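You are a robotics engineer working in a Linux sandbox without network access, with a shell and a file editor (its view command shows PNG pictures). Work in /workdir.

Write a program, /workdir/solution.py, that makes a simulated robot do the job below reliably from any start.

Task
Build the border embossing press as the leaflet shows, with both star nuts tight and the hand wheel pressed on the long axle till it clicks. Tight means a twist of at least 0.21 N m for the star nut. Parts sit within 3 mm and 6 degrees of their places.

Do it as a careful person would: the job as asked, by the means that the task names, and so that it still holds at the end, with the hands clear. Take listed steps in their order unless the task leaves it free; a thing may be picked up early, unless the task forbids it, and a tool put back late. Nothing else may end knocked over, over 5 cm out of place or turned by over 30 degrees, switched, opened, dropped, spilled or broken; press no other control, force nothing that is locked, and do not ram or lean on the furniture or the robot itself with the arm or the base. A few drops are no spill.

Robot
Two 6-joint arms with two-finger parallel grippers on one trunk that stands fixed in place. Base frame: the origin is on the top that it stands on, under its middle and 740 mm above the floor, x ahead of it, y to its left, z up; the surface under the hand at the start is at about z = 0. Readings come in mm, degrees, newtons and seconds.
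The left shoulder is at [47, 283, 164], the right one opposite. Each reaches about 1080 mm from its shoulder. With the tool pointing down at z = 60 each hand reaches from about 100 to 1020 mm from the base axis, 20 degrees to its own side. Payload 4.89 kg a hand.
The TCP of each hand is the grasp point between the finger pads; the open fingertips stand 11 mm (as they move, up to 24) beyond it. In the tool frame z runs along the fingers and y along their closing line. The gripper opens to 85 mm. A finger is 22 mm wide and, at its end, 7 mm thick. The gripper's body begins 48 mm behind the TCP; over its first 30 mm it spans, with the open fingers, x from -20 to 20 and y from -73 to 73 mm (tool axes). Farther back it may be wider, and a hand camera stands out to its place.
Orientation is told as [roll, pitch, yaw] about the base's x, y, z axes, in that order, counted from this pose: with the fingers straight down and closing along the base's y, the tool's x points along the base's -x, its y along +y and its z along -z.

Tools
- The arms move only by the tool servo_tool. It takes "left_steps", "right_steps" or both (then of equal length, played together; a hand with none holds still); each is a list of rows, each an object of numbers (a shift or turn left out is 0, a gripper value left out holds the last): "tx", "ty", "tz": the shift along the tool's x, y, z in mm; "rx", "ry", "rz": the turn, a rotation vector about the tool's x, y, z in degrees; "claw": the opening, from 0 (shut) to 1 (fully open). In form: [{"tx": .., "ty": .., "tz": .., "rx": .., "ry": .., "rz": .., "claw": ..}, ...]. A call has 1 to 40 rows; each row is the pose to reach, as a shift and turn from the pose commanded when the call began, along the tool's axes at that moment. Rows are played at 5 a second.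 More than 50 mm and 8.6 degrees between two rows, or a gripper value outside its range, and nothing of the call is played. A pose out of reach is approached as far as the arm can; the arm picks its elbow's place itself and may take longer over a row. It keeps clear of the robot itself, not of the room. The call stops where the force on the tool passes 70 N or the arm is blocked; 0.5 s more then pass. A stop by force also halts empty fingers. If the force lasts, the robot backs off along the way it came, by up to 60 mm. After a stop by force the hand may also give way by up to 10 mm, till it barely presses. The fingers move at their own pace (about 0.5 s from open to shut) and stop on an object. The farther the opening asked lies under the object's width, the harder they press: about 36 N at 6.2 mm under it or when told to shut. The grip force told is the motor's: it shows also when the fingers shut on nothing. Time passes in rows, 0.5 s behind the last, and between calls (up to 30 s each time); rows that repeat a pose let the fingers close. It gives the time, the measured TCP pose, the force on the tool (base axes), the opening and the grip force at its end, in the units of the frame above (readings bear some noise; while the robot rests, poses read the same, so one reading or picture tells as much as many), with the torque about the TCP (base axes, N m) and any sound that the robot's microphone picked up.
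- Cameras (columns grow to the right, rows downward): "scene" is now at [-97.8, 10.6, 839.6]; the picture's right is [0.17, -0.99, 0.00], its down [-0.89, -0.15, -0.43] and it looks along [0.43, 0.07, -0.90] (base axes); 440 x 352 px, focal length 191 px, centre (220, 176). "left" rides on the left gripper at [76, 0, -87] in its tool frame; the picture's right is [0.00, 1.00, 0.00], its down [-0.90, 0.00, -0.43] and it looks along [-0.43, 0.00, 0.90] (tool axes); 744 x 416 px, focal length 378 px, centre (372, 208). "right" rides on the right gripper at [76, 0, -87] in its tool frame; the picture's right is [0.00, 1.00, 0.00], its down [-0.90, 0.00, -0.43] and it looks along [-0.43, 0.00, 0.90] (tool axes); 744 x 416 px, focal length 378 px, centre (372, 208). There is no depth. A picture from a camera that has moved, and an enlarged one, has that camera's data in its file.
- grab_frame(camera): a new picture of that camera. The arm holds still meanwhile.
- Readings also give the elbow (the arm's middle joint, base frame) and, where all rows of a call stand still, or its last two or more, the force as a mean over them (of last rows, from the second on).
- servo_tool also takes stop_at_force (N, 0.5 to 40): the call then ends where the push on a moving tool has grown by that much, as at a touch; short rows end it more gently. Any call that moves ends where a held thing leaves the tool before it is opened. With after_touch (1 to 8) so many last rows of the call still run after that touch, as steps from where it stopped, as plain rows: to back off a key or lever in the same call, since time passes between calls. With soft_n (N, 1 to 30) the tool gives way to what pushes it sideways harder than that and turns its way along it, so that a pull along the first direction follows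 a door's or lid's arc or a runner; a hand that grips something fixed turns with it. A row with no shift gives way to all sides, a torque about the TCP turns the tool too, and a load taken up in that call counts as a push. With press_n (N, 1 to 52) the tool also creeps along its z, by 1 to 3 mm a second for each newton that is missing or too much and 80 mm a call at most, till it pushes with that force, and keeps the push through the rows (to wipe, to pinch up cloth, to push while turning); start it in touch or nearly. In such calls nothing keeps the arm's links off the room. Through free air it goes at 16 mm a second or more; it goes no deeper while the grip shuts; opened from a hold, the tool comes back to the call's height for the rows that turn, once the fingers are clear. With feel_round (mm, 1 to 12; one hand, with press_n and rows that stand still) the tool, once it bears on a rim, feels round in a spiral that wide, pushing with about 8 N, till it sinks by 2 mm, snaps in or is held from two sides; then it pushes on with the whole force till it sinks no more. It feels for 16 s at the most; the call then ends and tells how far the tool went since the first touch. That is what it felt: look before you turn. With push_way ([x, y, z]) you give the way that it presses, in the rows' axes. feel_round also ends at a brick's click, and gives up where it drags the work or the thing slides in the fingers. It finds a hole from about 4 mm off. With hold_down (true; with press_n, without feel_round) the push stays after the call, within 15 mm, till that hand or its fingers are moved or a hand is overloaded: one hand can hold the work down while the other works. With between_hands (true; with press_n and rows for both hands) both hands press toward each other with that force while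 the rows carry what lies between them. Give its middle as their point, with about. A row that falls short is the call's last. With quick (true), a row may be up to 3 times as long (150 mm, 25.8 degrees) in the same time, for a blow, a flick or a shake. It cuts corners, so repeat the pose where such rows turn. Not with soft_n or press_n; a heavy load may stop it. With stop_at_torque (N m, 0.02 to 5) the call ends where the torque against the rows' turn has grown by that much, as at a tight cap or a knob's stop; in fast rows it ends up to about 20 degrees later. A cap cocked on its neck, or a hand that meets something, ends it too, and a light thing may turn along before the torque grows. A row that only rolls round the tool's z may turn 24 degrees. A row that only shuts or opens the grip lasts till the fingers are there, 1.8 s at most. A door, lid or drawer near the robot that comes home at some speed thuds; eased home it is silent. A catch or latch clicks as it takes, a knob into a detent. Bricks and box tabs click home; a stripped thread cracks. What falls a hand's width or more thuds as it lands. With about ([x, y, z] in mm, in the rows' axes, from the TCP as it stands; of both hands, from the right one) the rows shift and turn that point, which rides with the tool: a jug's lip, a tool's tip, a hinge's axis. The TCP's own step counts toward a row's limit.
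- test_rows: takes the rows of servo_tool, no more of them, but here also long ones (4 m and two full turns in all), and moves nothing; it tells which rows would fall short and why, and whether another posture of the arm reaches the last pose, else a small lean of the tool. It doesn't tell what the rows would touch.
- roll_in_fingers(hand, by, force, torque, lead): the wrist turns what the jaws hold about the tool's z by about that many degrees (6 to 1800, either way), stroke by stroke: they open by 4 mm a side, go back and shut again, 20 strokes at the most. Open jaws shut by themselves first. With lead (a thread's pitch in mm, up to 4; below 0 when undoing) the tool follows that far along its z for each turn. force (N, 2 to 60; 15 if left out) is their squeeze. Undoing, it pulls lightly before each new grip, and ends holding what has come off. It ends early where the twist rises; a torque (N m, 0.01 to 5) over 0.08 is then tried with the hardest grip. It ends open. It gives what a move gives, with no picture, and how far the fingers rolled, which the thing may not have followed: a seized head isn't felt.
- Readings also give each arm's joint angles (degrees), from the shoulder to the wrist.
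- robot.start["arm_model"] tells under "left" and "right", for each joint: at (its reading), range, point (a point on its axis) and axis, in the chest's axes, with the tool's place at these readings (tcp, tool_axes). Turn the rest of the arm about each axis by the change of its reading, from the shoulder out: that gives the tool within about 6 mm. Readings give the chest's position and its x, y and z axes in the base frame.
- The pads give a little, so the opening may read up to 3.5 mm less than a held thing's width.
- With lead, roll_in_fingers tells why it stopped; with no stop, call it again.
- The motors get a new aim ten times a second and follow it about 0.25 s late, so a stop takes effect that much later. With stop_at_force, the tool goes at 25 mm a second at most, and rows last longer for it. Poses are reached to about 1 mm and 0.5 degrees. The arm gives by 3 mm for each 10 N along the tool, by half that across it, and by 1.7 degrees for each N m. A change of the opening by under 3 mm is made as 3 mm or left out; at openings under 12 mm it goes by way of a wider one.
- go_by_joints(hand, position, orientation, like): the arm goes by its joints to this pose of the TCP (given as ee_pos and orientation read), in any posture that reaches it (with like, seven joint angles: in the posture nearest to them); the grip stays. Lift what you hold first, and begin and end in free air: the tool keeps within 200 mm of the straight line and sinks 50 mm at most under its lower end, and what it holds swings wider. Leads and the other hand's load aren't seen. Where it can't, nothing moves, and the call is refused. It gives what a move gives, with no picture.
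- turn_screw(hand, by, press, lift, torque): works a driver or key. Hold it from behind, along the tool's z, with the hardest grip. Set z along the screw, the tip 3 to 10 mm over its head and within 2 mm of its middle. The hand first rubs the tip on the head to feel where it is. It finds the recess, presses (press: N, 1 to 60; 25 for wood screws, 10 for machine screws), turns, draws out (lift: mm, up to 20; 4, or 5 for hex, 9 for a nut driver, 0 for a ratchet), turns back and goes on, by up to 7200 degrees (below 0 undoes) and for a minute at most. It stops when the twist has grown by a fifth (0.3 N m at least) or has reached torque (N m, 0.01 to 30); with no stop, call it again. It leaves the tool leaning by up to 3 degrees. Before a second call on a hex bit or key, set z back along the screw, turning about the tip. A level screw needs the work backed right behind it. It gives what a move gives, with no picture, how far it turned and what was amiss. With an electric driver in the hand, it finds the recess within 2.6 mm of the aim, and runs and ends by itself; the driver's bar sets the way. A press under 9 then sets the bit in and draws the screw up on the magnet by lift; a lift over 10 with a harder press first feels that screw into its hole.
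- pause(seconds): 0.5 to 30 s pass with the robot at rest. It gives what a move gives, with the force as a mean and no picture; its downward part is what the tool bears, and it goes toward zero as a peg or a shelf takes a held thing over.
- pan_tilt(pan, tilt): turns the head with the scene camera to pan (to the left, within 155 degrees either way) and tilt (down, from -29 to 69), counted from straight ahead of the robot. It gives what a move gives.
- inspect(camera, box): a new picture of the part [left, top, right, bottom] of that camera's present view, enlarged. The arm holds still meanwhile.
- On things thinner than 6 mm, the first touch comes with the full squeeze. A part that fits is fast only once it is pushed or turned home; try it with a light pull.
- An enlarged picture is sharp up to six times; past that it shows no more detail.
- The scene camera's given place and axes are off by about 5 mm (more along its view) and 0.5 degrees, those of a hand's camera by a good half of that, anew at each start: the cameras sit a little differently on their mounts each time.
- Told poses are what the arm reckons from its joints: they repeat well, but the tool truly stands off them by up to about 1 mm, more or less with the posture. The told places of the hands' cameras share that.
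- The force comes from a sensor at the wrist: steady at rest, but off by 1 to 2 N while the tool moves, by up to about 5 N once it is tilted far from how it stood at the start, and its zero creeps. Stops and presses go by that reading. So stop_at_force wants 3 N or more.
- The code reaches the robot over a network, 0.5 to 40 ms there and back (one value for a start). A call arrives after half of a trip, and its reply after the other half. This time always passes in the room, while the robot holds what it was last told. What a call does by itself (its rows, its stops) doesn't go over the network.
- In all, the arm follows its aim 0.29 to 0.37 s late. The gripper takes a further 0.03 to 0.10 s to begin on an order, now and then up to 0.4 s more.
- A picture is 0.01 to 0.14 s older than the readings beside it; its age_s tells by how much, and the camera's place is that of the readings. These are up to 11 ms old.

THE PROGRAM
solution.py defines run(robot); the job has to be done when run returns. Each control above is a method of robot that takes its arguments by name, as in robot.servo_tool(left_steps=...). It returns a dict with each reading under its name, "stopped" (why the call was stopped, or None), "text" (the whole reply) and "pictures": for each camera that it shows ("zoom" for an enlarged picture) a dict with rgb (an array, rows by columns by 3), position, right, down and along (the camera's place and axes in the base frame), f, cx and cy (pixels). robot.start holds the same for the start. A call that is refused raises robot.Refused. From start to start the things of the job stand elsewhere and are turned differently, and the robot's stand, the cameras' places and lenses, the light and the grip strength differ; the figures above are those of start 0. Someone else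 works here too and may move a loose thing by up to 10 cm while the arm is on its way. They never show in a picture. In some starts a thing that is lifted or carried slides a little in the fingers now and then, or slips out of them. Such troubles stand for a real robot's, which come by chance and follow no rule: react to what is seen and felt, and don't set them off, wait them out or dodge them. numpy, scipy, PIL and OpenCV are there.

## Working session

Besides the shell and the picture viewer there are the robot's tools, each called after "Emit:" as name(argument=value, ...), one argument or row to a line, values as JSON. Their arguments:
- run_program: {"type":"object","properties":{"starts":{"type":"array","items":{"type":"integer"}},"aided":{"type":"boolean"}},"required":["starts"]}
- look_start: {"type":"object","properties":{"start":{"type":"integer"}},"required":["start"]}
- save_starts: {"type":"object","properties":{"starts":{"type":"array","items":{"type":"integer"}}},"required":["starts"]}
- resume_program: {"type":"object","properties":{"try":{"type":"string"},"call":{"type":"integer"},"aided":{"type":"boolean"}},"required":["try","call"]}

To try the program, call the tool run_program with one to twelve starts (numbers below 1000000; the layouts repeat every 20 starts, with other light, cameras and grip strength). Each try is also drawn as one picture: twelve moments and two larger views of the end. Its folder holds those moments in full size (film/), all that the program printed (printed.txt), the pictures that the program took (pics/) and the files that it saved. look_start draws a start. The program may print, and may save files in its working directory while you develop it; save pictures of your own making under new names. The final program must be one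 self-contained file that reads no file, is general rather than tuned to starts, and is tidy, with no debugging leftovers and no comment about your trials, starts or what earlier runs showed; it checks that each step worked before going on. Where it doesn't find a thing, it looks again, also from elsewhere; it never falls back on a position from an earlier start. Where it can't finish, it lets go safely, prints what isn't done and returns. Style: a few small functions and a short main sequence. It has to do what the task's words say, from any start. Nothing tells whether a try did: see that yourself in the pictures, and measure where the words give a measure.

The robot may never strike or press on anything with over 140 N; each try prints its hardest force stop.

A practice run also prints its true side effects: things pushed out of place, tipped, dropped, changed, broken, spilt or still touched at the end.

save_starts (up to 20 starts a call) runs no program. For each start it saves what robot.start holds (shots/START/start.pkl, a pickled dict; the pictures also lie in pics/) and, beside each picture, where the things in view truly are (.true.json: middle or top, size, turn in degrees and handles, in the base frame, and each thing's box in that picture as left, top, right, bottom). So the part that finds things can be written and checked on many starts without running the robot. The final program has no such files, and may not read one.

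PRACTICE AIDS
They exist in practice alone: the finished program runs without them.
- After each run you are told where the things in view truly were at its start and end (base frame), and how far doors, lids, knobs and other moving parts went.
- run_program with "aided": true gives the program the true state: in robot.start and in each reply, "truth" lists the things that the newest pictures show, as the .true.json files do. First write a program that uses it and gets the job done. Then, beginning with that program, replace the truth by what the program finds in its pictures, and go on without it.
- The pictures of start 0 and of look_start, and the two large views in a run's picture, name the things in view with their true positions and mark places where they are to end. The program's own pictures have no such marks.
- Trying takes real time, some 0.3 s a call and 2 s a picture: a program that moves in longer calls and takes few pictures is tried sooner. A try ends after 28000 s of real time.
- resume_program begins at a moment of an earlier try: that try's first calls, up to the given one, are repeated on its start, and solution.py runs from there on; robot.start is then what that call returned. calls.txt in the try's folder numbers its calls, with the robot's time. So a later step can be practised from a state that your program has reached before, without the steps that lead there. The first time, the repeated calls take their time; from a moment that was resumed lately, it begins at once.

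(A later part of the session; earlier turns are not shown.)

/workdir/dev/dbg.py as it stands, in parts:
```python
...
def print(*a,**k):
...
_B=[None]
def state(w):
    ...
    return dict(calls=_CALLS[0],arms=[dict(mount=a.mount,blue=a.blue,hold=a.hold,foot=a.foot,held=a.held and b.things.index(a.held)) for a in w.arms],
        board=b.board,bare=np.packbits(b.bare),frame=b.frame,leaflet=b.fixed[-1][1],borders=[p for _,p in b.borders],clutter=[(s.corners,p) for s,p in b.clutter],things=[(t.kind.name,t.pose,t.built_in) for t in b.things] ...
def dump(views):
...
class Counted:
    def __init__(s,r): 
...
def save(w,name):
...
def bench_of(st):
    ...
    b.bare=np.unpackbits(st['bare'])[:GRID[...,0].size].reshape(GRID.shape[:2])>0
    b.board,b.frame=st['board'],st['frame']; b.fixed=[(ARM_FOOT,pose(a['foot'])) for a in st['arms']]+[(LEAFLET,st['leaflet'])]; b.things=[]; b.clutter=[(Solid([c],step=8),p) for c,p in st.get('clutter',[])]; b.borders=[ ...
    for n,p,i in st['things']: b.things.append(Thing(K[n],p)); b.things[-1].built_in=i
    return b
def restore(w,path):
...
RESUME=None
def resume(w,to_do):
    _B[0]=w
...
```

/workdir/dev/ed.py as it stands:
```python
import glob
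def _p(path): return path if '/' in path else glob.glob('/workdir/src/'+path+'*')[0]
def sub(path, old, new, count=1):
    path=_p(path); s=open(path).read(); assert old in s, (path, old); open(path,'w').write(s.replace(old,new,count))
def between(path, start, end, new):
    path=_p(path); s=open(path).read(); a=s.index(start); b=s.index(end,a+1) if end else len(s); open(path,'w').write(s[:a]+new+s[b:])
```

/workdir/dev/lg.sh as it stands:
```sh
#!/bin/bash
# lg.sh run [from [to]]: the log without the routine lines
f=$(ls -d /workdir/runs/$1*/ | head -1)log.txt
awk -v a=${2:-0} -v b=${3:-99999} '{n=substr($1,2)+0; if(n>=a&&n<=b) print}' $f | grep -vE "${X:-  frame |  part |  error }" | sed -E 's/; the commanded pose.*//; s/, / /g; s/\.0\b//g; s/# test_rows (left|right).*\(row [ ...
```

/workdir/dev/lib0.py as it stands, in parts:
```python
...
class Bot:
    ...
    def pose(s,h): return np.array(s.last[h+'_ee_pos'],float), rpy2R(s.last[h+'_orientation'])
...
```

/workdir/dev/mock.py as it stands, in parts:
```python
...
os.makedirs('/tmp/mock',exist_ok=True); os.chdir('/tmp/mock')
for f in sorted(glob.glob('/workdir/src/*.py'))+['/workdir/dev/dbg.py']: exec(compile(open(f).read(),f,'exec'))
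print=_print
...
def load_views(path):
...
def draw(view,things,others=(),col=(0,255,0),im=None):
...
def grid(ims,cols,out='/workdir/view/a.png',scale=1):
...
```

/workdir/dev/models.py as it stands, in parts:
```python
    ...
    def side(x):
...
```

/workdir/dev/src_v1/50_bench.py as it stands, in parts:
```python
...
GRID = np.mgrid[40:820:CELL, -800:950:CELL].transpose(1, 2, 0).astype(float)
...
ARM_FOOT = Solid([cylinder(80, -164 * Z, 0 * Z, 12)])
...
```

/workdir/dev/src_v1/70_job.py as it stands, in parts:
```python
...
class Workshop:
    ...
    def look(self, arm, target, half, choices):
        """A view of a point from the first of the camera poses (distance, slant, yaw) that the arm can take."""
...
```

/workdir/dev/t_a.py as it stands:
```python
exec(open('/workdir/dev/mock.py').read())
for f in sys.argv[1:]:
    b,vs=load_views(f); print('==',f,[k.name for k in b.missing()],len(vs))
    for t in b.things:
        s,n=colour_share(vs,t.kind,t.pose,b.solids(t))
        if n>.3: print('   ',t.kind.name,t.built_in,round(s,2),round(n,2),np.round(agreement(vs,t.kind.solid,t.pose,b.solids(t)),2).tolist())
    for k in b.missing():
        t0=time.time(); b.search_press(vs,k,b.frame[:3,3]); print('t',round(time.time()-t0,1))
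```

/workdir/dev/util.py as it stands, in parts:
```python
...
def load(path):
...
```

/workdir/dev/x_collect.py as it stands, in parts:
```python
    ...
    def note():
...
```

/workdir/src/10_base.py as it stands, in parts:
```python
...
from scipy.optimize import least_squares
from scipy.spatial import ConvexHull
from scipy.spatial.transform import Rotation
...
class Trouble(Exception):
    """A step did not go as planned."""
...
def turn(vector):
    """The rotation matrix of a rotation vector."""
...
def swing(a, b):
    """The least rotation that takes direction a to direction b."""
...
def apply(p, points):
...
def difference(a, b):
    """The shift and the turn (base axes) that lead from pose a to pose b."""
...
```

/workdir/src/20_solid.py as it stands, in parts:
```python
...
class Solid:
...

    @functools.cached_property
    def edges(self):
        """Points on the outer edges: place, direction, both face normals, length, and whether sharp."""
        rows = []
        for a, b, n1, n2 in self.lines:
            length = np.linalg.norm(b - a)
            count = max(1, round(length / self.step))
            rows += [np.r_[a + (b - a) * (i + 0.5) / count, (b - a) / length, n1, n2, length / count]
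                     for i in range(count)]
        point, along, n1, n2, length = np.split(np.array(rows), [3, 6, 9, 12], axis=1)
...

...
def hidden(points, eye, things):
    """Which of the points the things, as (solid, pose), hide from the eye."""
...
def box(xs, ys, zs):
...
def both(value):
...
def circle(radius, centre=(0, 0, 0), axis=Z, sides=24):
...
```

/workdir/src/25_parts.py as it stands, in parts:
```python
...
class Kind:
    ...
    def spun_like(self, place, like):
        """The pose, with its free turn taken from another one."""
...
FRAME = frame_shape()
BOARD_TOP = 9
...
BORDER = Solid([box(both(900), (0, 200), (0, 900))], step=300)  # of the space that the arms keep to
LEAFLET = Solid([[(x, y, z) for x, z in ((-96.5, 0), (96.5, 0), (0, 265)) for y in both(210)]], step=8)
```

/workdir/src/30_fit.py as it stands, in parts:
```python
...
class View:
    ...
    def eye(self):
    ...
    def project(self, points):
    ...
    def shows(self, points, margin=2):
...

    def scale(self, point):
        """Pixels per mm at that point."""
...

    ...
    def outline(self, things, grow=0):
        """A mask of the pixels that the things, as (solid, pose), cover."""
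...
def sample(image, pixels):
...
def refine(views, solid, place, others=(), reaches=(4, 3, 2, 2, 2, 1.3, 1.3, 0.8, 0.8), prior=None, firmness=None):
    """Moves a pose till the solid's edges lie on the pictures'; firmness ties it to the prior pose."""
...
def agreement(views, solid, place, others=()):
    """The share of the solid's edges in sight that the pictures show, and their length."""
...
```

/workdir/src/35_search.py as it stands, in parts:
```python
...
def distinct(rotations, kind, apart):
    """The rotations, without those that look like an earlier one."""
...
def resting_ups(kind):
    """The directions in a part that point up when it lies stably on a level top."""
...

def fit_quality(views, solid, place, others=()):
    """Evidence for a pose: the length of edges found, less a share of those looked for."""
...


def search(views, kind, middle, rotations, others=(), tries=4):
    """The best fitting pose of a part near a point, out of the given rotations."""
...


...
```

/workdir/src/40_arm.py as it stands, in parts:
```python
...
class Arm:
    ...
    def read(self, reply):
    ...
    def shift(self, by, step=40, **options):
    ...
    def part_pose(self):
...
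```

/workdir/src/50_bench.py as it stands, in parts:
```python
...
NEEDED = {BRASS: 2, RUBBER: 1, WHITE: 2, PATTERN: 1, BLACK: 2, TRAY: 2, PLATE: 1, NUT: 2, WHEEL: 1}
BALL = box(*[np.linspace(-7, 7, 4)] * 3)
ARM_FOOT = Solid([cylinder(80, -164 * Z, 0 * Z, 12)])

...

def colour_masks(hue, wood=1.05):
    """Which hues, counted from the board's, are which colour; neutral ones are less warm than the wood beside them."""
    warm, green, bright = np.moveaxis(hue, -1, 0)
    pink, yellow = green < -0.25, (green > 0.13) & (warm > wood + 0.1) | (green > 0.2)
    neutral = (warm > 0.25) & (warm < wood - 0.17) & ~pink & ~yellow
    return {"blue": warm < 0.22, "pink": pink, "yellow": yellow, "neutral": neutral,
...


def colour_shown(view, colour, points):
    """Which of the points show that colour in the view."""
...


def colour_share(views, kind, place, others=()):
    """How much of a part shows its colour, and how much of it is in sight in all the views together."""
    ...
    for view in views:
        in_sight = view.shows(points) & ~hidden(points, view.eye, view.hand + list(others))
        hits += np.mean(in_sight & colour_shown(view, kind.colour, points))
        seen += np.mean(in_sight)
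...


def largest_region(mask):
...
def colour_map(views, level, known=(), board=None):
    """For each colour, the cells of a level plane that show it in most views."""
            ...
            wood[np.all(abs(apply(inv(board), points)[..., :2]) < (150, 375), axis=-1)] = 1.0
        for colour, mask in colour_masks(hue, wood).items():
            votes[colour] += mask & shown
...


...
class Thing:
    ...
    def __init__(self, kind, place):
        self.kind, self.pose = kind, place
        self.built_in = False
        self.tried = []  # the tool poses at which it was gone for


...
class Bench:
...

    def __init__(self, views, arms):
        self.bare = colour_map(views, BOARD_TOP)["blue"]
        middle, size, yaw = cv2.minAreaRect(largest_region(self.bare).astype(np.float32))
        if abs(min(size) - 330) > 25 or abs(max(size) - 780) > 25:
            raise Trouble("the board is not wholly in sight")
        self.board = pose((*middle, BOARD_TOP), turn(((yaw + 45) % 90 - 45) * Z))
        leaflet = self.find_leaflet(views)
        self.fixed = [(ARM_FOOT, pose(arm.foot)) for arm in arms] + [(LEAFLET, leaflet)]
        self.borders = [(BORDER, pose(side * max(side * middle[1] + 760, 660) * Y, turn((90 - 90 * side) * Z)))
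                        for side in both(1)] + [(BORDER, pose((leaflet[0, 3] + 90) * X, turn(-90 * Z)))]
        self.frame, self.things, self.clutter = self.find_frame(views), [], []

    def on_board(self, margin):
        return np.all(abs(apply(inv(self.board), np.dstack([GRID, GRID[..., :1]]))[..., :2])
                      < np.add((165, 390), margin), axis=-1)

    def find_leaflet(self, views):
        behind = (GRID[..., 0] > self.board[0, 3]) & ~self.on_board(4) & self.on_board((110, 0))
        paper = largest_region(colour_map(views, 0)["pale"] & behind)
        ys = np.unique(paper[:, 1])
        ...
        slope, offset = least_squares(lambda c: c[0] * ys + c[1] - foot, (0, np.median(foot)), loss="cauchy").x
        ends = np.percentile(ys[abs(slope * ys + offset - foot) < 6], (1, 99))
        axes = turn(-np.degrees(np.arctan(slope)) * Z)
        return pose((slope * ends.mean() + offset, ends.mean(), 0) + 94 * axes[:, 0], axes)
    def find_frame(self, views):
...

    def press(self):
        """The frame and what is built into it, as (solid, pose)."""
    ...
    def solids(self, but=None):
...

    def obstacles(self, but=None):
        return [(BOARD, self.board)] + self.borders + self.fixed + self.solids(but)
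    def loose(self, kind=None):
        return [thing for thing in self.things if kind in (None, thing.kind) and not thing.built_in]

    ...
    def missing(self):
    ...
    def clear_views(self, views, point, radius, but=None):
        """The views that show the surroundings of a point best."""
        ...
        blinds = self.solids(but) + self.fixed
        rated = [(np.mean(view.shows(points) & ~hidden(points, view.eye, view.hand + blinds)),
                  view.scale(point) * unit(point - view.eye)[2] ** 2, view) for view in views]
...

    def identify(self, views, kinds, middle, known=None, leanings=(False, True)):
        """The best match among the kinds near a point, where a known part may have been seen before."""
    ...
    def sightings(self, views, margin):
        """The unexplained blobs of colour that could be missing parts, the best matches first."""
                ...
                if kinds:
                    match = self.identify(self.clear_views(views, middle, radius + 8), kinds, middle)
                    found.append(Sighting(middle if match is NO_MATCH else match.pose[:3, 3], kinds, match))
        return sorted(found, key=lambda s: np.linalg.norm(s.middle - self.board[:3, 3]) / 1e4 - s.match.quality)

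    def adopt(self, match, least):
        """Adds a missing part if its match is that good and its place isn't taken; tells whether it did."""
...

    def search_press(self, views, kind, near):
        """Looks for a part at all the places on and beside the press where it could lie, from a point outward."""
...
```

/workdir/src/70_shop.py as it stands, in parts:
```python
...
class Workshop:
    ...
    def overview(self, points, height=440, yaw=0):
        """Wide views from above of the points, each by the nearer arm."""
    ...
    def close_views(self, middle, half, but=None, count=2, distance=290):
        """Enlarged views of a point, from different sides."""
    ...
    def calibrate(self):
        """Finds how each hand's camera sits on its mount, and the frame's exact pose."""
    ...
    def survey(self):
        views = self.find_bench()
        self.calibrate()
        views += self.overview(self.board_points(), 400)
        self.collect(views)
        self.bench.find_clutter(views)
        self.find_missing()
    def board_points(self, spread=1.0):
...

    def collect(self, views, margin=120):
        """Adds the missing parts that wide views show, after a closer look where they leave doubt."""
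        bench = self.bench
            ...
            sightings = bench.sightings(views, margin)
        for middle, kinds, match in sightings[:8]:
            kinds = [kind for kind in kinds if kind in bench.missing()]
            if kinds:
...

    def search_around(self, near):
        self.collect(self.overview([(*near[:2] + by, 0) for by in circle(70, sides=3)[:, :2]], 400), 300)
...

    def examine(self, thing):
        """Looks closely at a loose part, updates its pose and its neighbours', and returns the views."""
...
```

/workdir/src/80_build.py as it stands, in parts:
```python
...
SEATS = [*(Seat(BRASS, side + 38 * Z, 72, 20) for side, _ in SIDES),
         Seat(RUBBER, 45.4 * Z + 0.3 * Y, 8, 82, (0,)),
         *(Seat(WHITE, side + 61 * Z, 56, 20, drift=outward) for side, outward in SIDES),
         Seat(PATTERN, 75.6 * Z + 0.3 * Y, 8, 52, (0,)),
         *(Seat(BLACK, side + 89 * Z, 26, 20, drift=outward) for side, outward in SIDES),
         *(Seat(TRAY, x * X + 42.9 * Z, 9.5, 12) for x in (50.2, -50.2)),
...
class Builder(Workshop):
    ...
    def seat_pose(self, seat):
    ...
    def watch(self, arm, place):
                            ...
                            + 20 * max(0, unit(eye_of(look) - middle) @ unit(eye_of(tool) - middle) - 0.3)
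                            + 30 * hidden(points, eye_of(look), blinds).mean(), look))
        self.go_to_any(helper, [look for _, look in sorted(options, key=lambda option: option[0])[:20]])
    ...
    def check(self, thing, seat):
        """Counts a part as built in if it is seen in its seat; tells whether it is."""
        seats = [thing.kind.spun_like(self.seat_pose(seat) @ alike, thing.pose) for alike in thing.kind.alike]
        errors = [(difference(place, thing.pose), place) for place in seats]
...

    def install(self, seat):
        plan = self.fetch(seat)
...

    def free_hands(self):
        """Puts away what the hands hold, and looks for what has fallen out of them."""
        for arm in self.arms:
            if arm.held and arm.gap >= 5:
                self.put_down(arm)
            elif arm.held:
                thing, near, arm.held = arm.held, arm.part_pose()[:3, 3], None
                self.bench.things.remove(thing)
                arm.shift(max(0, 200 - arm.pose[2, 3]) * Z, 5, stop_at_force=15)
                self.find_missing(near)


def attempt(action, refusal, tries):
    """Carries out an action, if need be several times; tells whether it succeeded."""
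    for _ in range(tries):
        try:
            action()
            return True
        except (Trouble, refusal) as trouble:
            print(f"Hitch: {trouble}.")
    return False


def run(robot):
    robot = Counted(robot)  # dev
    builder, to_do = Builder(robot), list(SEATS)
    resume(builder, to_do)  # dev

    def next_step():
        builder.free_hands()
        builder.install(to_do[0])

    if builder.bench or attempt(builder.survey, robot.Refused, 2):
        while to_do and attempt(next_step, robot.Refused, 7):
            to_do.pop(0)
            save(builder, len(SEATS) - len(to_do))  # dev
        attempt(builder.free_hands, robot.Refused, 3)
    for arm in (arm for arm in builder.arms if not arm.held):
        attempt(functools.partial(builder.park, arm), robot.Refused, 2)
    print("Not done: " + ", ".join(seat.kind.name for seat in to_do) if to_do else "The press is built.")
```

```bash
cd /workdir && cat > /tmp/e.py <<'E'
exec(open('/workdir/dev/ed.py').read())
between('35','@functools.cache\ndef attitudes','def fit_quality','''@functools.cache
def attitudes(kind, leaning):
    """Rotations to try: those of a part that lies level, or all that it can have when it leans on something."""
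    if leaning:
        return distinct(Rotation.random(12000, 0).as_matrix(), kind, 13)
    return distinct([turn(yaw * Z) @ swing(up, Z) for up in resting_ups(kind) for yaw in range(0, 360, 10)], kind, 8)


''')
sub('35','def search(views, kind, middle, rotations, others=(), tries=4):','def search(views, kind, middle, rotations, others=(), tries=5):')
between('50','def colour_shown(','def colour_share','''def hues_at(view, points):
    return sample(view.hues, view.project(points)[None])[0] - view.blue


''')
sub('50','in_sight & colour_shown(view, kind.colour, points))','in_sight & colour_masks(hues_at(view, points))[kind.colour])')
sub('50','''in_sight = view.shows(points) & ~hidden(points, view.eye, view.hand + list(others))''','''in_sight = view.sees(points, others)''')
sub('50','''np.mean(view.shows(points) & ~hidden(points, view.eye, view.hand + blinds))''','''view.sees(points, blinds).mean()''')
sub('30','''    def scale(self, point):''','''    def sees(self, points, things):
        """Which of the points are in the picture and not behind the fingers or the things."""
        return self.shows(points) & ~hidden(points, self.eye, self.hand + list(things))

    def scale(self, point):''')
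sub('50','BALL = box(*[np.linspace(-7, 7, 4)] * 3)\n','')
between('50','    def search_press(',None,'''    def search_press(self, views, kind):
        """Looks for a part on and beside the press, where the free space shows its colour from every side."""
        points = apply(self.frame, np.mgrid[-126:127:7, -126:127:7, 4:145:7].reshape(3, -1).T)
        seen = coloured = 0
        for view in views:
            beige = np.median(hues_at(view, apply(self.frame, FRAME.inside))[:, 0])
            in_sight = view.sees(points, self.solids())
            seen += in_sight
            coloured += in_sight & colour_masks(hues_at(view, points), beige - 0.05)[kind.colour]
        points = points[(seen > 1) & (coloured == seen)]
        for _ in range(6):
            if not len(points) or kind not in self.missing():
                return
            close = max(KDTree(points).query_ball_point(points, 5 + 0.4 * kind.solid.radius), key=len)
            middle = points[close].mean(axis=0)
            note("  on press", middle, len(close), len(points))
            self.adopt(self.identify(self.clear_views(views, middle, 12), [kind], middle), 0.58)
            points = np.delete(points, close, axis=0)


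''')
sub('10','import ConvexHull','import ConvexHull, KDTree')
between('50','def colour_masks(','    warm, green','''def colour_masks(hue, warmest=0.88):
    """Which hues, counted from the board's, are which colour; neutral ones are no warmer than warmest."""
''')
sub('50','(green > 0.13) & (warm > wood + 0.1) | (green > 0.2)','(green > 0.13) & (warm > warmest + 0.27) | (green > 0.2)')
sub('50','(warm < wood - 0.17)','(warm < warmest)')
sub('50','colour_masks(hue, wood).items()','colour_masks(hue, wood - 0.17).items()')
sub('50','''    def identify(self, views, kinds, middle, known=None, leanings=(False, True)):''','''    def identify(self, views, kinds, middle, known=None, leanings=(False, True)):''')
sub('50','''self.identify(self.clear_views(views, middle, radius + 8), kinds, middle)''','''self.identify(self.clear_views(views, middle, radius + 8), kinds, middle, leanings=[False])''')
sub('50','''        return sorted(found, key=lambda s: np.linalg.norm(s.middle - self.board[:3, 3]) / 1e4 - s.match.quality)''','''        return sorted(found, key=lambda sighting: -sighting.match.quality)''')
sub('70','''    def collect(self, views, margin=120):
        """Adds the missing parts that wide views show, after a closer look where they leave doubt."""''','''    def collect(self, views, near, margin):
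        """Adds the missing parts that wide views show; doubtful ones, from a point outward, after a closer look."""''')
sub('70','''        for middle, kinds, match in sightings[:8]:
''','''        sightings.sort(key=lambda sighting: np.linalg.norm(sighting.middle - near) - 300 * sighting.match.quality)
        for middle, kinds, match in sightings[:8]:
''')
sub('70','''        self.collect(views)
''','''        self.collect(views, self.bench.frame[:3, 3], 120)
''')
between('70','    def search_around(','    def examine','''    def search_table(self, near, points, height, yaw, margin):
        self.collect(self.overview(points, height, yaw), near, margin)

    def press_views(self):
        return self.close_views(self.bench.frame[:3, 3] + 50 * Z, 130, count=4, distance=330)

    def search_press(self):
        views = self.press_views()
        dump(views)
        for kind in self.bench.missing():
            self.bench.search_press(views, kind)

    def find_missing(self, near=None):
        """Looks for parts that aren't accounted for: around a point, then ever more widely."""
        middle = self.bench.frame[:3, 3]
        focus = middle if near is None else near
        searches = [functools.partial(self.search_table, focus, self.board_points(), 440, 25, 200), self.search_press,
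                    functools.partial(self.search_table, focus, self.board_points(1.6), 470, -25, 500)]
        if near is not None:
            around = functools.partial(self.search_table, near, near * (1, 1, 0) + circle(70, sides=3), 400, 0, 300)
            on_press = np.linalg.norm((near - middle)[:2]) < 130
            searches = [searches.pop(1), around, *searches] if on_press else [around, *searches]
        for one in searches:
            if self.bench.missing():
                note("missing", [k.name for k in self.bench.missing()])
                one()

''')
sub('80','''+ 30 * hidden(points''','''+ 30 * hidden(points''')
E
python3 /tmp/e.py; sed -i 's/b.search_press(vs,k,b.frame\[:3,3\])/b.search_press(vs,k)/; s/if n>.3: print/if 0: print/' dev/t_a.py; OMP_NUM_THREADS=1 python3 dev/t_a.py 029_start41/views_203.pkl 029_start46/views_205.pkl 029_start52/views_193.pkl 029_start48/views_213.pkl 029_start20/views_336.pkl 029_start39/views_520.pkl; X="  frame |  part |  error |# " dev/lg.sh 029_start24 490 700 | head -20; ls runs/029_start24/views*
```

```text
== 029_start41/views_203.pkl ['rubber roller'] 3
  on press [352.92, 0.82, 55.81] 157 168
found rubber roller 0.71 [354.59, 1.29, 54.49] [-0.0, 163.0, -0.0]
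t 4.4
== 029_start46/views_205.pkl ['rubber roller'] 3
  on press [402.36, 50.05, 54.07] 177 199
found rubber roller 0.73 [404.09, 50.95, 53.85] [-0.0, -152.0, 1.0]
t 4.3
== 029_start52/views_193.pkl ['rubber roller'] 3
  on press [402.52, 47.79, 54.66] 165 166
found rubber roller 0.72 [404.44, 48.49, 53.5] [-1.0, -10.0, 0.0]
t 4.5
== 029_start48/views_213.pkl ['rubber roller'] 3
  on press [403.41, 148.0, 54.64] 159 196
found rubber roller 0.72 [405.22, 150.46, 54.56] [-1.0, 162.0, -0.0]
t 4.3
== 029_start20/views_336.pkl ['pattern roller'] 3
  on press [355.2, 51.0, 86.54] 111 118
found pattern roller 0.66 [355.38, 49.64, 85.67] [0.0, 158.0, -3.0]
t 4.4
== 029_start39/views_520.pkl ['feed tray'] 4
  on press [460.42, -13.55, 47.92] 117 278
  on press [483.31, -19.87, 27.48] 58 161
  on press [525.89, 26.76, 142.4] 27 103
  on press [475.3, -21.17, 70.9] 23 76
  on press [398.75, 139.26, 85.16] 7 53
  on press [438.26, 177.36, 20.16] 5 46
t 45.3
[490] down [-1.2 -0.2 0.3 -0.3 0.3 0] [0.4 -0.1 0.5] None
[492] shut 57.9 [0 0.7 -0.2]
[495] DROP top plate [0.7 0.4 147.2]
[496] PRINT Hitch: the top plate has slipped out of the fingers.
[497] missing ['top plate']
[511] found top plate 0.74 [542.4 8.2 14.1] [-0 -0 12]
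[519] examined top plate 2 0.81 [0.5 -0.4 -0.6]
[519] PRINT Hitch: the top plate can't be taken as it lies.
[525] examined top plate 2 0.78 [0.1 0.2 -0.9]
[525] PRINT Hitch: the top plate can't be taken as it lies.
[531] examined top plate 2 0.76 [0.2 -0 0.3]
[531] PRINT Hitch: the top plate can't be taken as it lies.
[537] examined top plate 2 0.82 [-0.2 0 -0]
[537] PRINT Hitch: the top plate can't be taken as it lies.
[543] examined top plate 2 0.82 [-0.1 -0 0.2]
[543] PRINT Hitch: the top plate can't be taken as it lies.
[549] examined top plate 2 0.82 [0 -0.2 0.1]
[549] PRINT Hitch: the top plate can't be taken as it lies.
[551] PRINT Not done: top plate star nut star nut hand wheel
runs/029_start24/views_166.pkl
runs/029_start24/views_271.pkl
runs/029_start24/views_511.pkl
runs/029_start24/views_66.pkl
```

```bash
cd /workdir && cat > /tmp/e.py <<'E'
exec(open('/workdir/dev/ed.py').read())
sub('50','5 + 0.4 * kind.solid.radius), key=len)','0.75 * kind.solid.radius), key=len)')
sub('50','''        self.built_in = False
        self.tried = []  # the tool poses at which it was gone for''','''        self.seat = None  # the seat in the press that it has been seen in
        self.tried = []   # the tool poses at which it was gone for''')
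between('50','    def press(self):','    def obstacles(','''    def press(self, but=None):
        """The frame and what is built into it, as (solid, pose)."""
        return [(FRAME, self.frame)] + [(t.kind.solid, t.pose) for t in self.things if t.seat and t is not but]

    def solids(self, but=None):
        return self.press(but) + [(t.kind.solid, t.pose) for t in self.loose() if t is not but]

''')
sub('50','and not thing.built_in]','and not thing.seat]')
between('80','        seats = [thing.kind.spun_like','    def install','''        places = [thing.kind.spun_like(self.seat_pose(seat) @ alike, thing.pose) for alike in thing.kind.alike]
        error = min((difference(place, thing.pose) for place in places), key=np.linalg.norm)
        seated = np.linalg.norm(error[:3]) < 2.2 and np.linalg.norm(error[3:]) < 4.5
        thing.seat = seat if seated else None
        note("check", thing.kind.name, error, seated) if abs(error).max() < 30 else None
        return seated

    def review(self):
        """Looks the press over; a part that is plainly not in its seat any more counts as loose again."""
        views = self.press_views()
        dump(views)
        for thing in [thing for thing in self.bench.things if thing.seat]:
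            solid, others = thing.kind.solid, self.bench.solids(thing)
            share, length = agreement(views, solid, refine(views, solid, thing.pose, others, (1.3, 0.8, 0.8)), others)
            note("review", thing.kind.name, share, length / solid.radius / len(views))
            if length > 3 * solid.radius * len(views) and share < 0.4:
                thing.seat = None

    def open_seats(self):
        filled = [thing.seat for thing in self.bench.things] if self.bench else []
        return [seat for seat in SEATS if not any(seat is one for one in filled)]

''')
between('80','    def free_hands(self):',None,'''    def free_hands(self):
        """Puts away what the hands hold; looks for what has fallen out of them, and for what that has upset."""
        for arm in self.arms:
            if arm.held and arm.gap >= 5:
                self.put_down(arm)
            elif arm.held:
                thing, near, arm.held = arm.held, arm.part_pose()[:3, 3], None
                self.bench.things.remove(thing)
                arm.shift(max(0, 200 - arm.pose[2, 3]) * Z, 5, stop_at_force=15)
                if np.linalg.norm((near - self.bench.frame[:3, 3])[:2]) < 200:
                    self.review()
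                self.find_missing(near)

    def next_step(self):
        self.free_hands()
        self.install(self.open_seats()[0])
        save(self, len(SEATS) - len(self.open_seats()))  # dev
        if not self.open_seats():
            self.review()


def attempt(action, refusal, tries):
    """Carries out an action, if need be several times; tells whether it succeeded."""
    for _ in range(tries):
        try:
            action()
            return True
        except (Trouble, refusal) as trouble:
            print(f"Hitch: {trouble}.")
    return False


def run(robot):
    robot = Counted(robot)  # dev
    builder = Builder(robot)
    resume(builder)  # dev
    if builder.bench or attempt(builder.survey, robot.Refused, 2):
        for _ in range(2 * len(SEATS)):
            if not builder.open_seats() or not attempt(builder.next_step, robot.Refused, 7):
                break
        attempt(builder.free_hands, robot.Refused, 3)
    for arm in (arm for arm in builder.arms if not arm.held):
        attempt(functools.partial(builder.park, arm), robot.Refused, 2)
    to_do = ", ".join(seat.kind.name for seat in builder.open_seats())
    print(f"Not done: {to_do}." if to_do else "The press is built.")
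''')
D='/workdir/dev/dbg.py'
sub(D,'things=[(t.kind.name,t.pose,t.built_in) for t in b.things])','things=[(t.kind.name,t.pose,bool(t.seat)) for t in b.things])')
sub(D,"b.things[-1].built_in=i","b.things[-1].seat=min((s for s in SEATS if s.kind is K[n]),key=lambda s:np.linalg.norm(apply(b.frame,s.middle)-p[:3,3])) if i else None")
between(D,'def resume(w,to_do)',None,'''def resume(w):
    _B[0]=w
    if RESUME: restore(w,RESUME)
_choose=Builder.choose; _FUT=[0]
def choose(self,seat):
    if _FUT[0]>=2: raise Trouble('given up')
    try: r=_choose(self,seat)
    except Trouble: _FUT[0]+=1; raise
    _FUT[0]=0; return r
Builder.choose=choose
''')
E
python3 /tmp/e.py; grep -n built_in src/*.py dev/*.py; cat > dev/t_b.py <<'E'
exec(open('/workdir/dev/mock.py').read())
b,vs=load_views(sys.argv[1]); print([k.name for k in b.missing()],len(vs), b.board[:3,3], b.fixed[-1][1][:3,3])
ims=[draw(v,[(t.kind.solid,t.pose) for t in b.loose()]+b.fixed[-1:]) for v in vs]
for s in b.sightings(vs,300): print(s.middle,[k.name for k in s.kinds],s.match.quality)
grid(ims[:4],2)
E
OMP_NUM_THREADS=1 python3 dev/t_b.py 029_start24/views_511.pkl
```

```text
dev/t_a.py:6:        if 0: print('   ',t.kind.name,t.built_in,round(s,2),round(n,2),np.round(agreement(vs,t.kind.solid,t.pose,b.solids(t)),2).tolist())
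dev/t_stage.py:12:    w=shop(path); b=w.bench; seat=SEATS[sum(t.built_in for t in b.things)]
dev/x1.py:3:    arm=w.arms[0]; thing=arm.held; arm.held=None; thing.pose=w.bench.frame@pose(SEATS[11].middle); thing.built_in=True
dev/x1.py:16:    arm.held=None; thing.pose=goal; thing.built_in=True
dev/x_nut.py:9:    t.built_in=False
['top plate'] 3 [384.   1.   9.] [ 679.9 -115.4    0. ]
[542.4   8.2  14.1] ['top plate'] 0.7344550996979835
```

View /workdir/view/a.png

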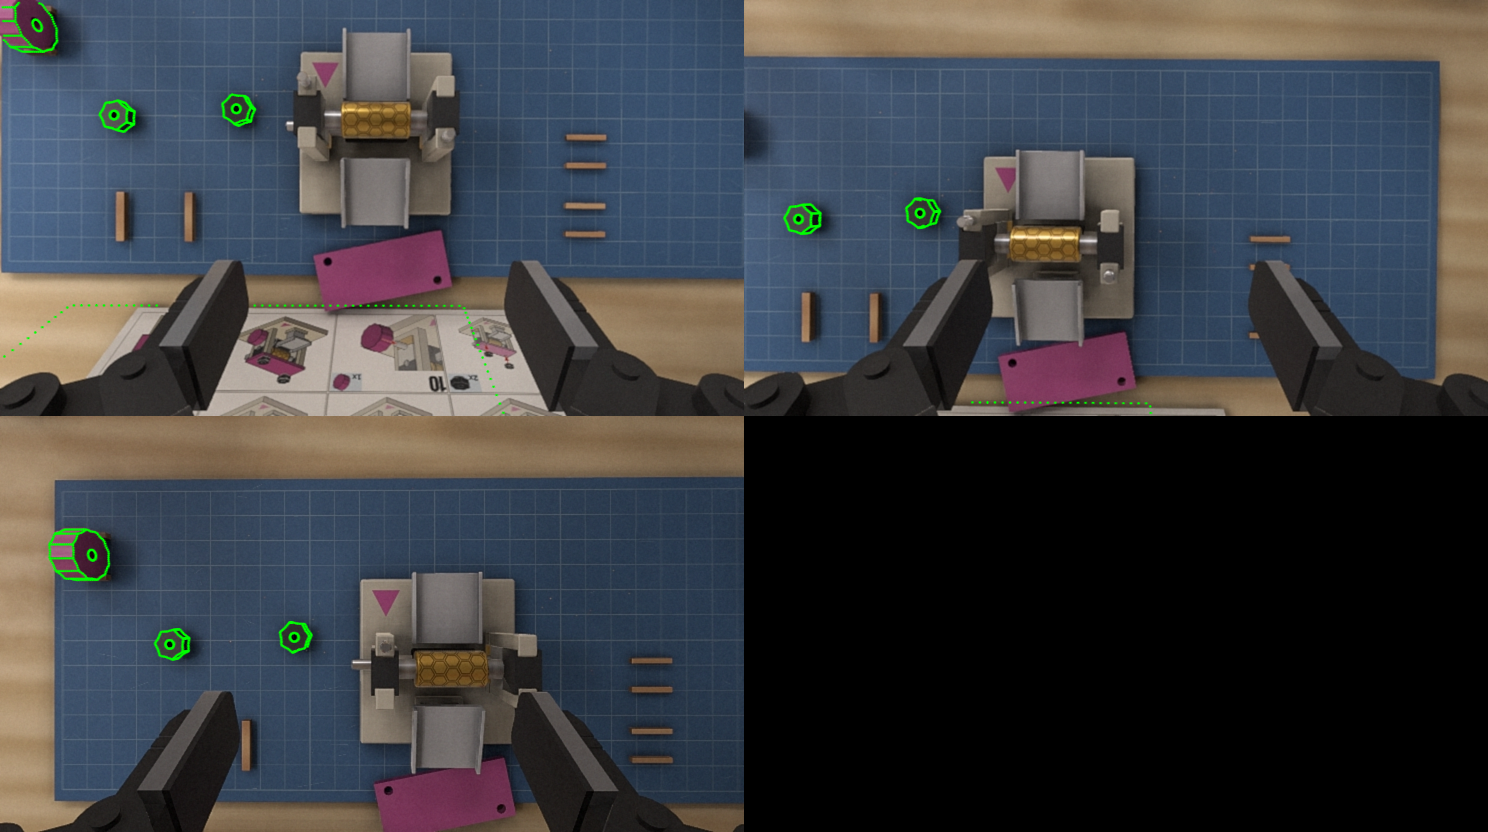

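```bash
cd /workdir && ls runs/029_start24 | head -30 | tr '\n' ' '; python3 - <<'E'
import json,glob,pickle,numpy as np,re
T={}
for s in range(20):
    for f in glob.glob(f'shots/{s}/**/*scene*.true.json',recursive=True):
        d=json.load(open(f)); d=d if isinstance(d,list) else d.get('things',d)
        for t in d:
            if 'leaf' in json.dumps(t)[:80]: T[s]=t
print(T[0])
for r in sorted(glob.glob('runs/02[459]_start*/state_1.pkl')):
    s=int(re.search(r'start(\d+)',r).group(1)); st=pickle.load(open(r,'rb')); t=T.get(s%20)
    p=t and (t.get('middle') or t.get('position') or t.get('top'))
    print(s,st['leaflet'][:2,3].round(),round(np.degrees(np.arctan2(st['leaflet'][1,0],st['leaflet'][0,0])),1),p and np.round(p[:2]),st['board'][:2,3].round())
E
```

```text
calls.txt film film.png k080.jpg k083.jpg k095.jpg k099.jpg k106.jpg k114.jpg k117.jpg k129.jpg k133.jpg k139.jpg k147.jpg k150.jpg k172.jpg k175.jpg k187.jpg k192.jpg k197.jpg k206.jpg k209.jpg k221.jpg k224.jpg k236.jpg k242.jpg k247.jpg k253.jpg k262.jpg k277.jpg {'name': 'press leaflet', 'centre': [624.0, 102.0, 133.0], 'size': [420.0, 193.0, 265.0], 'yaw': -91.0, 'tilt': 0, 'foot_top_z': [0.0, 265.0], 'box': [183, 67, 275, 142]}
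22 [624.  72.] -0.5 None [337.  50.]
23 [677.  98.] 1.0 None [388. 101.]
25 [667. -35.] 1.8 None [386.   1.]
26 [670. 141.] 0.1 None [389.  50.]
27 [623. 153.] 1.6 None [338. 199.]
35 [674.  95.] -1.5 None [386. 100.]
28 [677. 159.] 1.0 None [387. 150.]
29 [670.  67.] 0.8 None [385.  48.]
30 [623. 158.] 0.7 None [333. 150.]
31 [677. 141.] 0.4 None [383. 102.]
32 [681.  14.] -0.3 None [385.  50.]
33 [ 679. -118.] 1.5 None [386. -96.]
34 [686.  96.] 1.8 None [387.  98.]
36 [676.  19.] 1.4 None [386.  49.]
37 [674. -13.] -2.0 None [386.  50.]
38 [685. -43.] -0.4 None [387.  47.]
42 [622.  70.] -0.6 None [336.  48.]
45 [667. -38.] 0.5 None [386.  -1.]
20 [626. 101.] -1.3 None [335.  48.]
24 [ 680. -115.] 0.4 None [384.   1.]
39 [671. 128.] 3.1 None [383. 101.]
41 [636. -12.] 0.8 None [335.   3.]
43 [676.  96.] 1.8 None [386.  99.]
46 [674.  63.] 1.2 None [387.  50.]
48 [675. 156.] 1.1 None [384. 148.]
52 [678.  14.] 0.7 None [384.  47.]
```

```bash
cd /workdir && ls shots | tr '\n' ' '; python3 - <<'E'
import json,glob,pickle,numpy as np,re
T={}
for d in glob.glob('shots/*'):
    s=int(d.split('/')[1])
    for f in glob.glob(f'{d}/**/*.true.json',recursive=True):
        d=json.load(open(f)); d=d if isinstance(d,list) else d.get('things',d)
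        for t in d:
            if 'leaflet' in t['name']: T[s%20]=t
for r in sorted(glob.glob('runs/02[459]_start*/state_1.pkl')):
    s=int(re.search(r'start(\d+)',r).group(1)); st=pickle.load(open(r,'rb')); t=T.get(s%20)
    if t: print(s,(st['leaflet'][:2,3]-t['centre'][:2]).round(),round(np.degrees(np.arctan2(st['leaflet'][1,0],st['leaflet'][0,0]))-t['yaw']-90,1),t['centre'],t['size'],st['board'][:2,3].round())
E
```

```text
0 1 10 11 12 13 14 15 16 17 18 19 2 3 4 5 6 7 8 9 22 [3. 1.] 0.5 [621.0, 71.0, 133.0] [420.0, 193.0, 265.0] [337.  50.]
23 [ 3. -0.] -1.0 [674.0, 98.0, 133.0] [420.0, 193.0, 265.0] [388. 101.]
25 [2. 5.] 1.8 [665.0, -40.0, 133.0] [420.0, 193.0, 265.0] [386.   1.]
26 [-2. 79.] 0.1 [672.0, 62.0, 133.0] [420.0, 193.0, 265.0] [389.  50.]
27 [ 4. -1.] 0.6 [619.0, 154.0, 133.0] [420.0, 193.0, 265.0] [338. 199.]
35 [ 1. -0.] -0.5 [673.0, 95.0, 133.0] [420.0, 193.0, 265.0] [386. 100.]
28 [ 6. -0.] 0.0 [671.0, 159.0, 133.0] [420.0, 193.0, 265.0] [387. 150.]
29 [ 1. -1.] 1.8 [669.0, 68.0, 133.0] [420.0, 193.0, 265.0] [385.  48.]
30 [  2. -46.] -1.3 [621.0, 204.0, 133.0] [420.0, 193.0, 265.0] [333. 150.]
31 [-0.  2.] 0.4 [677.0, 139.0, 133.0] [420.0, 193.0, 265.0] [383. 102.]
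32 [3. 1.] -0.3 [678.0, 13.0, 133.0] [420.0, 193.0, 265.0] [385.  50.]
33 [1. 2.] -0.5 [678.0, -120.0, 133.0] [420.0, 193.0, 265.0] [386. -96.]
34 [ 3. -0.] 1.8 [683.0, 96.0, 133.0] [420.0, 193.0, 265.0] [387.  98.]
36 [1. 1.] 0.4 [675.0, 18.0, 133.0] [420.0, 193.0, 265.0] [386.  49.]
37 [ 2. -0.] 1.0 [672.0, -13.0, 133.0] [420.0, 193.0, 265.0] [386.  50.]
38 [ 5. -3.] -0.4 [680.0, -40.0, 133.0] [420.0, 193.0, 265.0] [387.  47.]
42 [ 1. -1.] 0.4 [621.0, 71.0, 133.0] [420.0, 193.0, 265.0] [336.  48.]
45 [2. 2.] 0.5 [665.0, -40.0, 133.0] [420.0, 193.0, 265.0] [386.  -1.]
20 [ 2. -1.] -0.3 [624.0, 102.0, 133.0] [420.0, 193.0, 265.0] [335.  48.]
24 [  3. -77.] 0.4 [677.0, -38.0, 133.0] [420.0, 193.0, 265.0] [384.   1.]
39 [-2.  2.] 0.1 [673.0, 126.0, 133.0] [420.0, 193.0, 265.0] [383. 101.]
41 [3. 3.] 0.8 [633.0, -15.0, 133.0] [420.0, 193.0, 265.0] [335.   3.]
43 [ 2. -2.] -0.2 [674.0, 98.0, 133.0] [420.0, 193.0, 265.0] [386.  99.]
46 [2. 1.] 1.2 [672.0, 62.0, 133.0] [420.0, 193.0, 265.0] [387.  50.]
48 [ 4. -3.] 0.1 [671.0, 159.0, 133.0] [420.0, 193.0, 265.0] [384. 148.]
52 [0. 1.] 0.7 [678.0, 13.0, 133.0] [420.0, 193.0, 265.0] [384.  47.]
```

```bash
cd /workdir && cat > dev/t_e.py <<'E'
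exec(open('/workdir/dev/mock.py').read())
ims=[]
for r in ('029_start24','024_start26','025_start30','029_start39'):
    f=sorted(glob.glob(f'/workdir/runs/{r}/views_*.pkl'),key=lambda f:int(f.split('_')[-1][:-4]))[0]
    b,vs=load_views(f[len('/workdir/runs/'):]); vs=vs[:4]
    for v in vs: v.mount=np.eye(4)
    m=colour_map(vs,0)['pale']; behind=(GRID[...,0]>b.board[0,3])&~b.on_board(4)&b.on_board((110,0))
    pts=np.dstack([GRID,0*GRID[...,0]]); acc=np.zeros(GRID.shape[:2]+(3,)); n=np.zeros(GRID.shape[:2]+(1,))
    for v in vs:
        s=(v.shows(pts)&(sample(v.outline(v.hand,3).astype(np.float32),v.project(pts))<.5))[...,None]; acc+=s*sample(v.rgb,v.project(pts)); n+=s
    im=(acc/np.maximum(n,1)).astype(np.uint8)[...,::-1].copy(); im2=im.copy(); im2[m&behind]=(0,0,255)
    ims+=[im[170:,100:800],im2[170:,100:800]]
grid(ims,2)
E
OMP_NUM_THREADS=1 python3 dev/t_e.py
```

```text
(no output)
```

View /workdir/view/a.png

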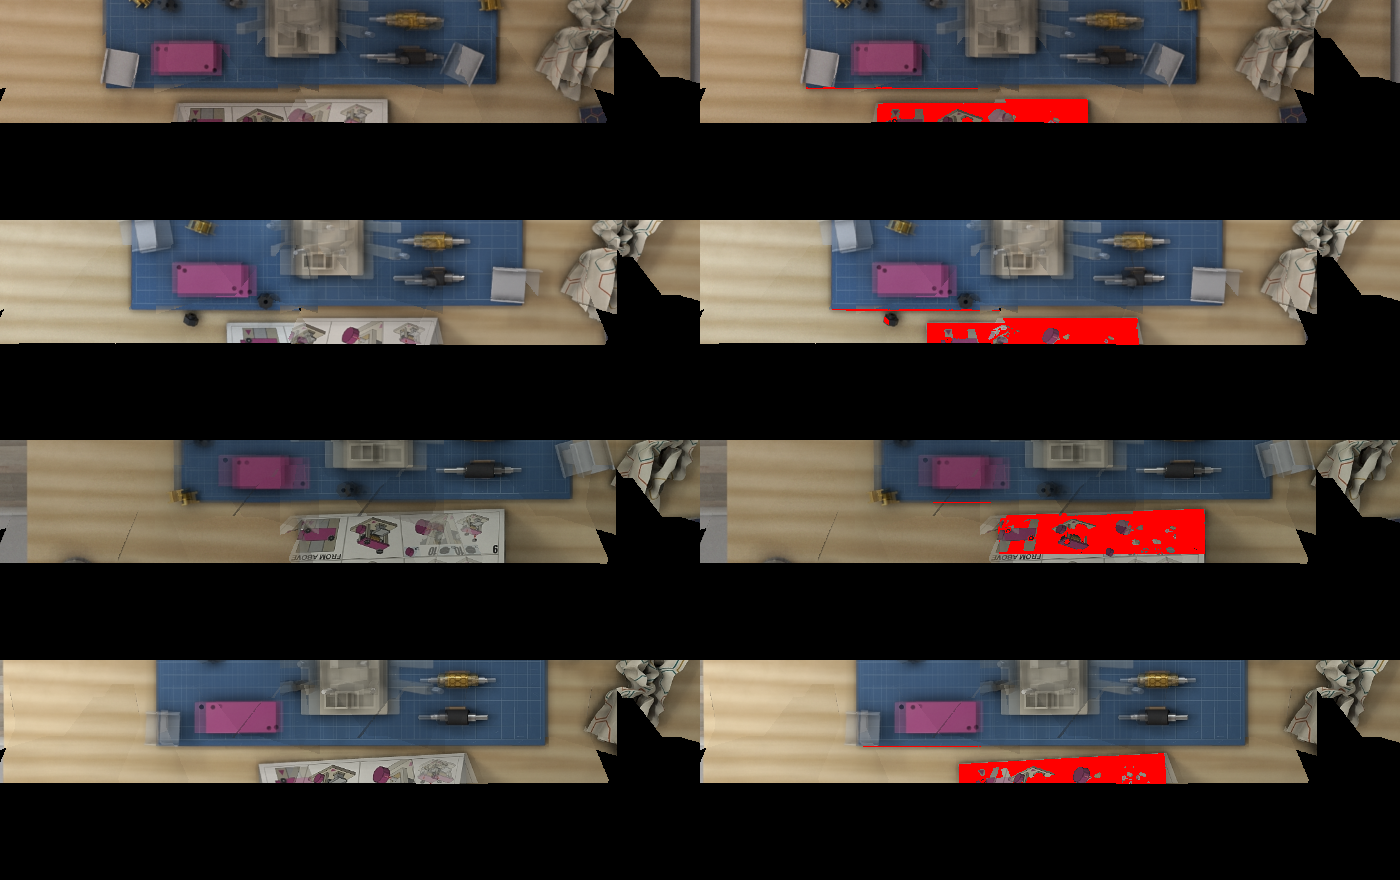

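```bash
cd /workdir && cat > /tmp/e.py <<'E'
exec(open('/workdir/dev/ed.py').read())
between('50','    def __init__(self, views, arms):','    def on_board(','''    def __init__(self, views, arms):
        self.feet = [(ARM_FOOT, pose(arm.foot)) for arm in arms]
        self.bare = self.board = self.fixed = self.borders = None
        self.lay_out(views)
        self.frame, self.things, self.clutter = self.find_frame(views), [], []

    def lay_out(self, views):
        """Finds the board and the leaflet, and from them the space that the arms keep to."""
        self.bare = colour_map(views, BOARD_TOP)["blue"]
        middle, size, yaw = cv2.minAreaRect(largest_region(self.bare).astype(np.float32))
        if abs(min(size) - 330) > 25 or abs(max(size) - 780) > 25:
            raise Trouble("the board is not wholly in sight")
        self.board = pose((*middle, BOARD_TOP), turn(((yaw + 45) % 90 - 45) * Z))
        leaflet = self.find_leaflet(views)
        self.fixed = self.feet + [(LEAFLET, leaflet)]
        self.borders = [(BORDER, pose(side * max(side * middle[1] + 760, 660) * Y, turn((90 - 90 * side) * Z)))
                        for side in both(1)] + [(BORDER, pose((leaflet[0, 3] + 90) * X, turn(-90 * Z)))]

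''')
sub('50','''offset - foot) < 6], (1, 99))
''','''offset - foot) < 16], (1, 99))
        if abs(np.ptp(ends) - 412) > 50:
            raise Trouble("the leaflet is not wholly in sight")
''')
sub('70','''        self.calibrate()
''','''        self.calibrate()
        self.bench.lay_out(views)
''')
sub('/workdir/dev/dbg.py',"b.fixed=[(ARM_FOOT,pose(a['foot'])) for a in st['arms']]+","b.feet=[(ARM_FOOT,pose(a['foot'])) for a in st['arms']]; b.fixed=b.feet+")
E
python3 /tmp/e.py; cat > dev/t_e.py <<'E'
exec(open('/workdir/dev/mock.py').read())
import re
T={}
for d in glob.glob('/workdir/shots/*'):
    s=int(d.split('/')[-1])
    for f in glob.glob(f'{d}/**/*.true.json',recursive=True):
        d=json.load(open(f)); d=d if isinstance(d,list) else d.get('things',d)
        for t in d:
            if 'leaflet' in t['name']: T[s%20]=t
_p=np.percentile
def P(a,q,**k):
    r=_p(a,q,**k)
    if q==(1,99): L.append(np.ptp(r))
    return r
np.percentile=P
for r in sorted(glob.glob('/workdir/runs/02[459]_start*')):
    s=int(re.search(r'start(\d+)',r).group(1))
    f=sorted(glob.glob(f'{r}/views_*.pkl'),key=lambda f:int(f.split('_')[-1][:-4]))[0]
    b,vs=load_views(f[len('/workdir/runs/'):]); vs=vs[:4]; out=[]; L=[]
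    for k in range(2):
        b.lay_out(vs); l=b.fixed[-1][1]; t=T[s%20]
        out+=[(l[:2,3]-t['centre'][:2]).round(),round(np.degrees(np.arctan2(l[1,0],l[0,0]))-t['yaw']-90,1),b.board[:2,3].round()]
        for v in vs: v.mount=np.eye(4)
    print(s,*out,np.round(L))
E
OMP_NUM_THREADS=1 python3 dev/t_e.py
```

```text
22 [0. 2.] 0.4 [335.  50.] [3. 1.] 0.5 [337.  50.] [416. 417.]
23 [ 1. -1.] -0.2 [385. 100.] [ 3. -0.] -1.0 [388. 101.] [408. 408.]
25 [2. 2.] 0.4 [384.   1.] [2. 5.] 1.8 [386.   1.] [410. 412.]
26 [ 1. -1.] 0.4 [386.  50.] [-2.  2.] 0.1 [389.  50.] [408. 412.]
27 [ 2. -0.] 0.7 [335. 200.] [ 4. -1.] 0.6 [338. 199.] [406. 416.]
35 [0. 1.] -0.3 [384. 101.] [ 1. -0.] -0.5 [386. 100.] [408. 406.]
28 [1. 1.] 0.2 [385. 150.] [ 6. -0.] 0.0 [387. 150.] [408. 402.]
29 [ 1. -2.] 0.5 [385.  48.] [ 1. -1.] 1.8 [385.  48.] [410. 408.]
30 [1. 1.] -0.2 [334. 151.] [1. 4.] -1.3 [333. 150.] [408. 394.]
31 [ 2. -0.] 0.4 [384. 100.] [-0.  1.] 0.4 [383. 102.] [408. 406.]
32 [1. 2.] -0.3 [385.  51.] [3. 1.] -0.3 [385.  50.] [412. 414.]
33 [1. 0.] 0.1 [ 385. -100.] [1. 2.] -0.5 [386. -96.] [406. 412.]
34 [2. 0.] 0.9 [385. 100.] [ 3. -1.] 1.8 [387.  98.] [406. 408.]
36 [2. 3.] 0.5 [385.  50.] [1. 1.] 0.4 [386.  49.] [416. 410.]
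37 [1. 0.] 0.6 [384.  50.] [ 2. -0.] 1.0 [386.  50.] [414. 423.]
38 [ 2. -0.] 0.6 [385.  50.] [ 5. -3.] -0.4 [387.  47.] [410. 408.]
42 [-0.  4.] 0.4 [333.  51.] [1. 1.] 0.4 [336.  48.] [412. 414.]
45 [0. 1.] 0.4 [384.   1.] [2. 2.] 0.5 [386.  -1.] [412. 410.]
20 [-0. -0.] -0.2 [335.  50.] [ 2. -1.] -0.3 [335.  48.] [408. 410.]
24 [0. 2.] 0.4 [385.  -0.] [2. 3.] 0.4 [384.   1.] [410. 412.]
39 [0. 1.] 0.1 [384. 100.] [-2.  2.] 0.1 [383. 101.] [408. 402.]
41 [-0.  1.] 0.4 [333.   0.] [3. 2.] 0.8 [335.   3.] [414. 412.]
43 [ 1. -2.] -0.3 [385. 100.] [ 2. -2.] -0.2 [386.  99.] [406. 410.]
46 [1. 1.] 0.4 [386.  50.] [2. 1.] 1.2 [387.  50.] [408. 406.]
48 [ 0. -0.] 0.1 [384. 151.] [ 4. -3.] 0.1 [384. 148.] [410. 404.]
52 [2. 2.] -0.1 [384.  49.] [0. 0.] 0.7 [384.  47.] [414. 416.]
```

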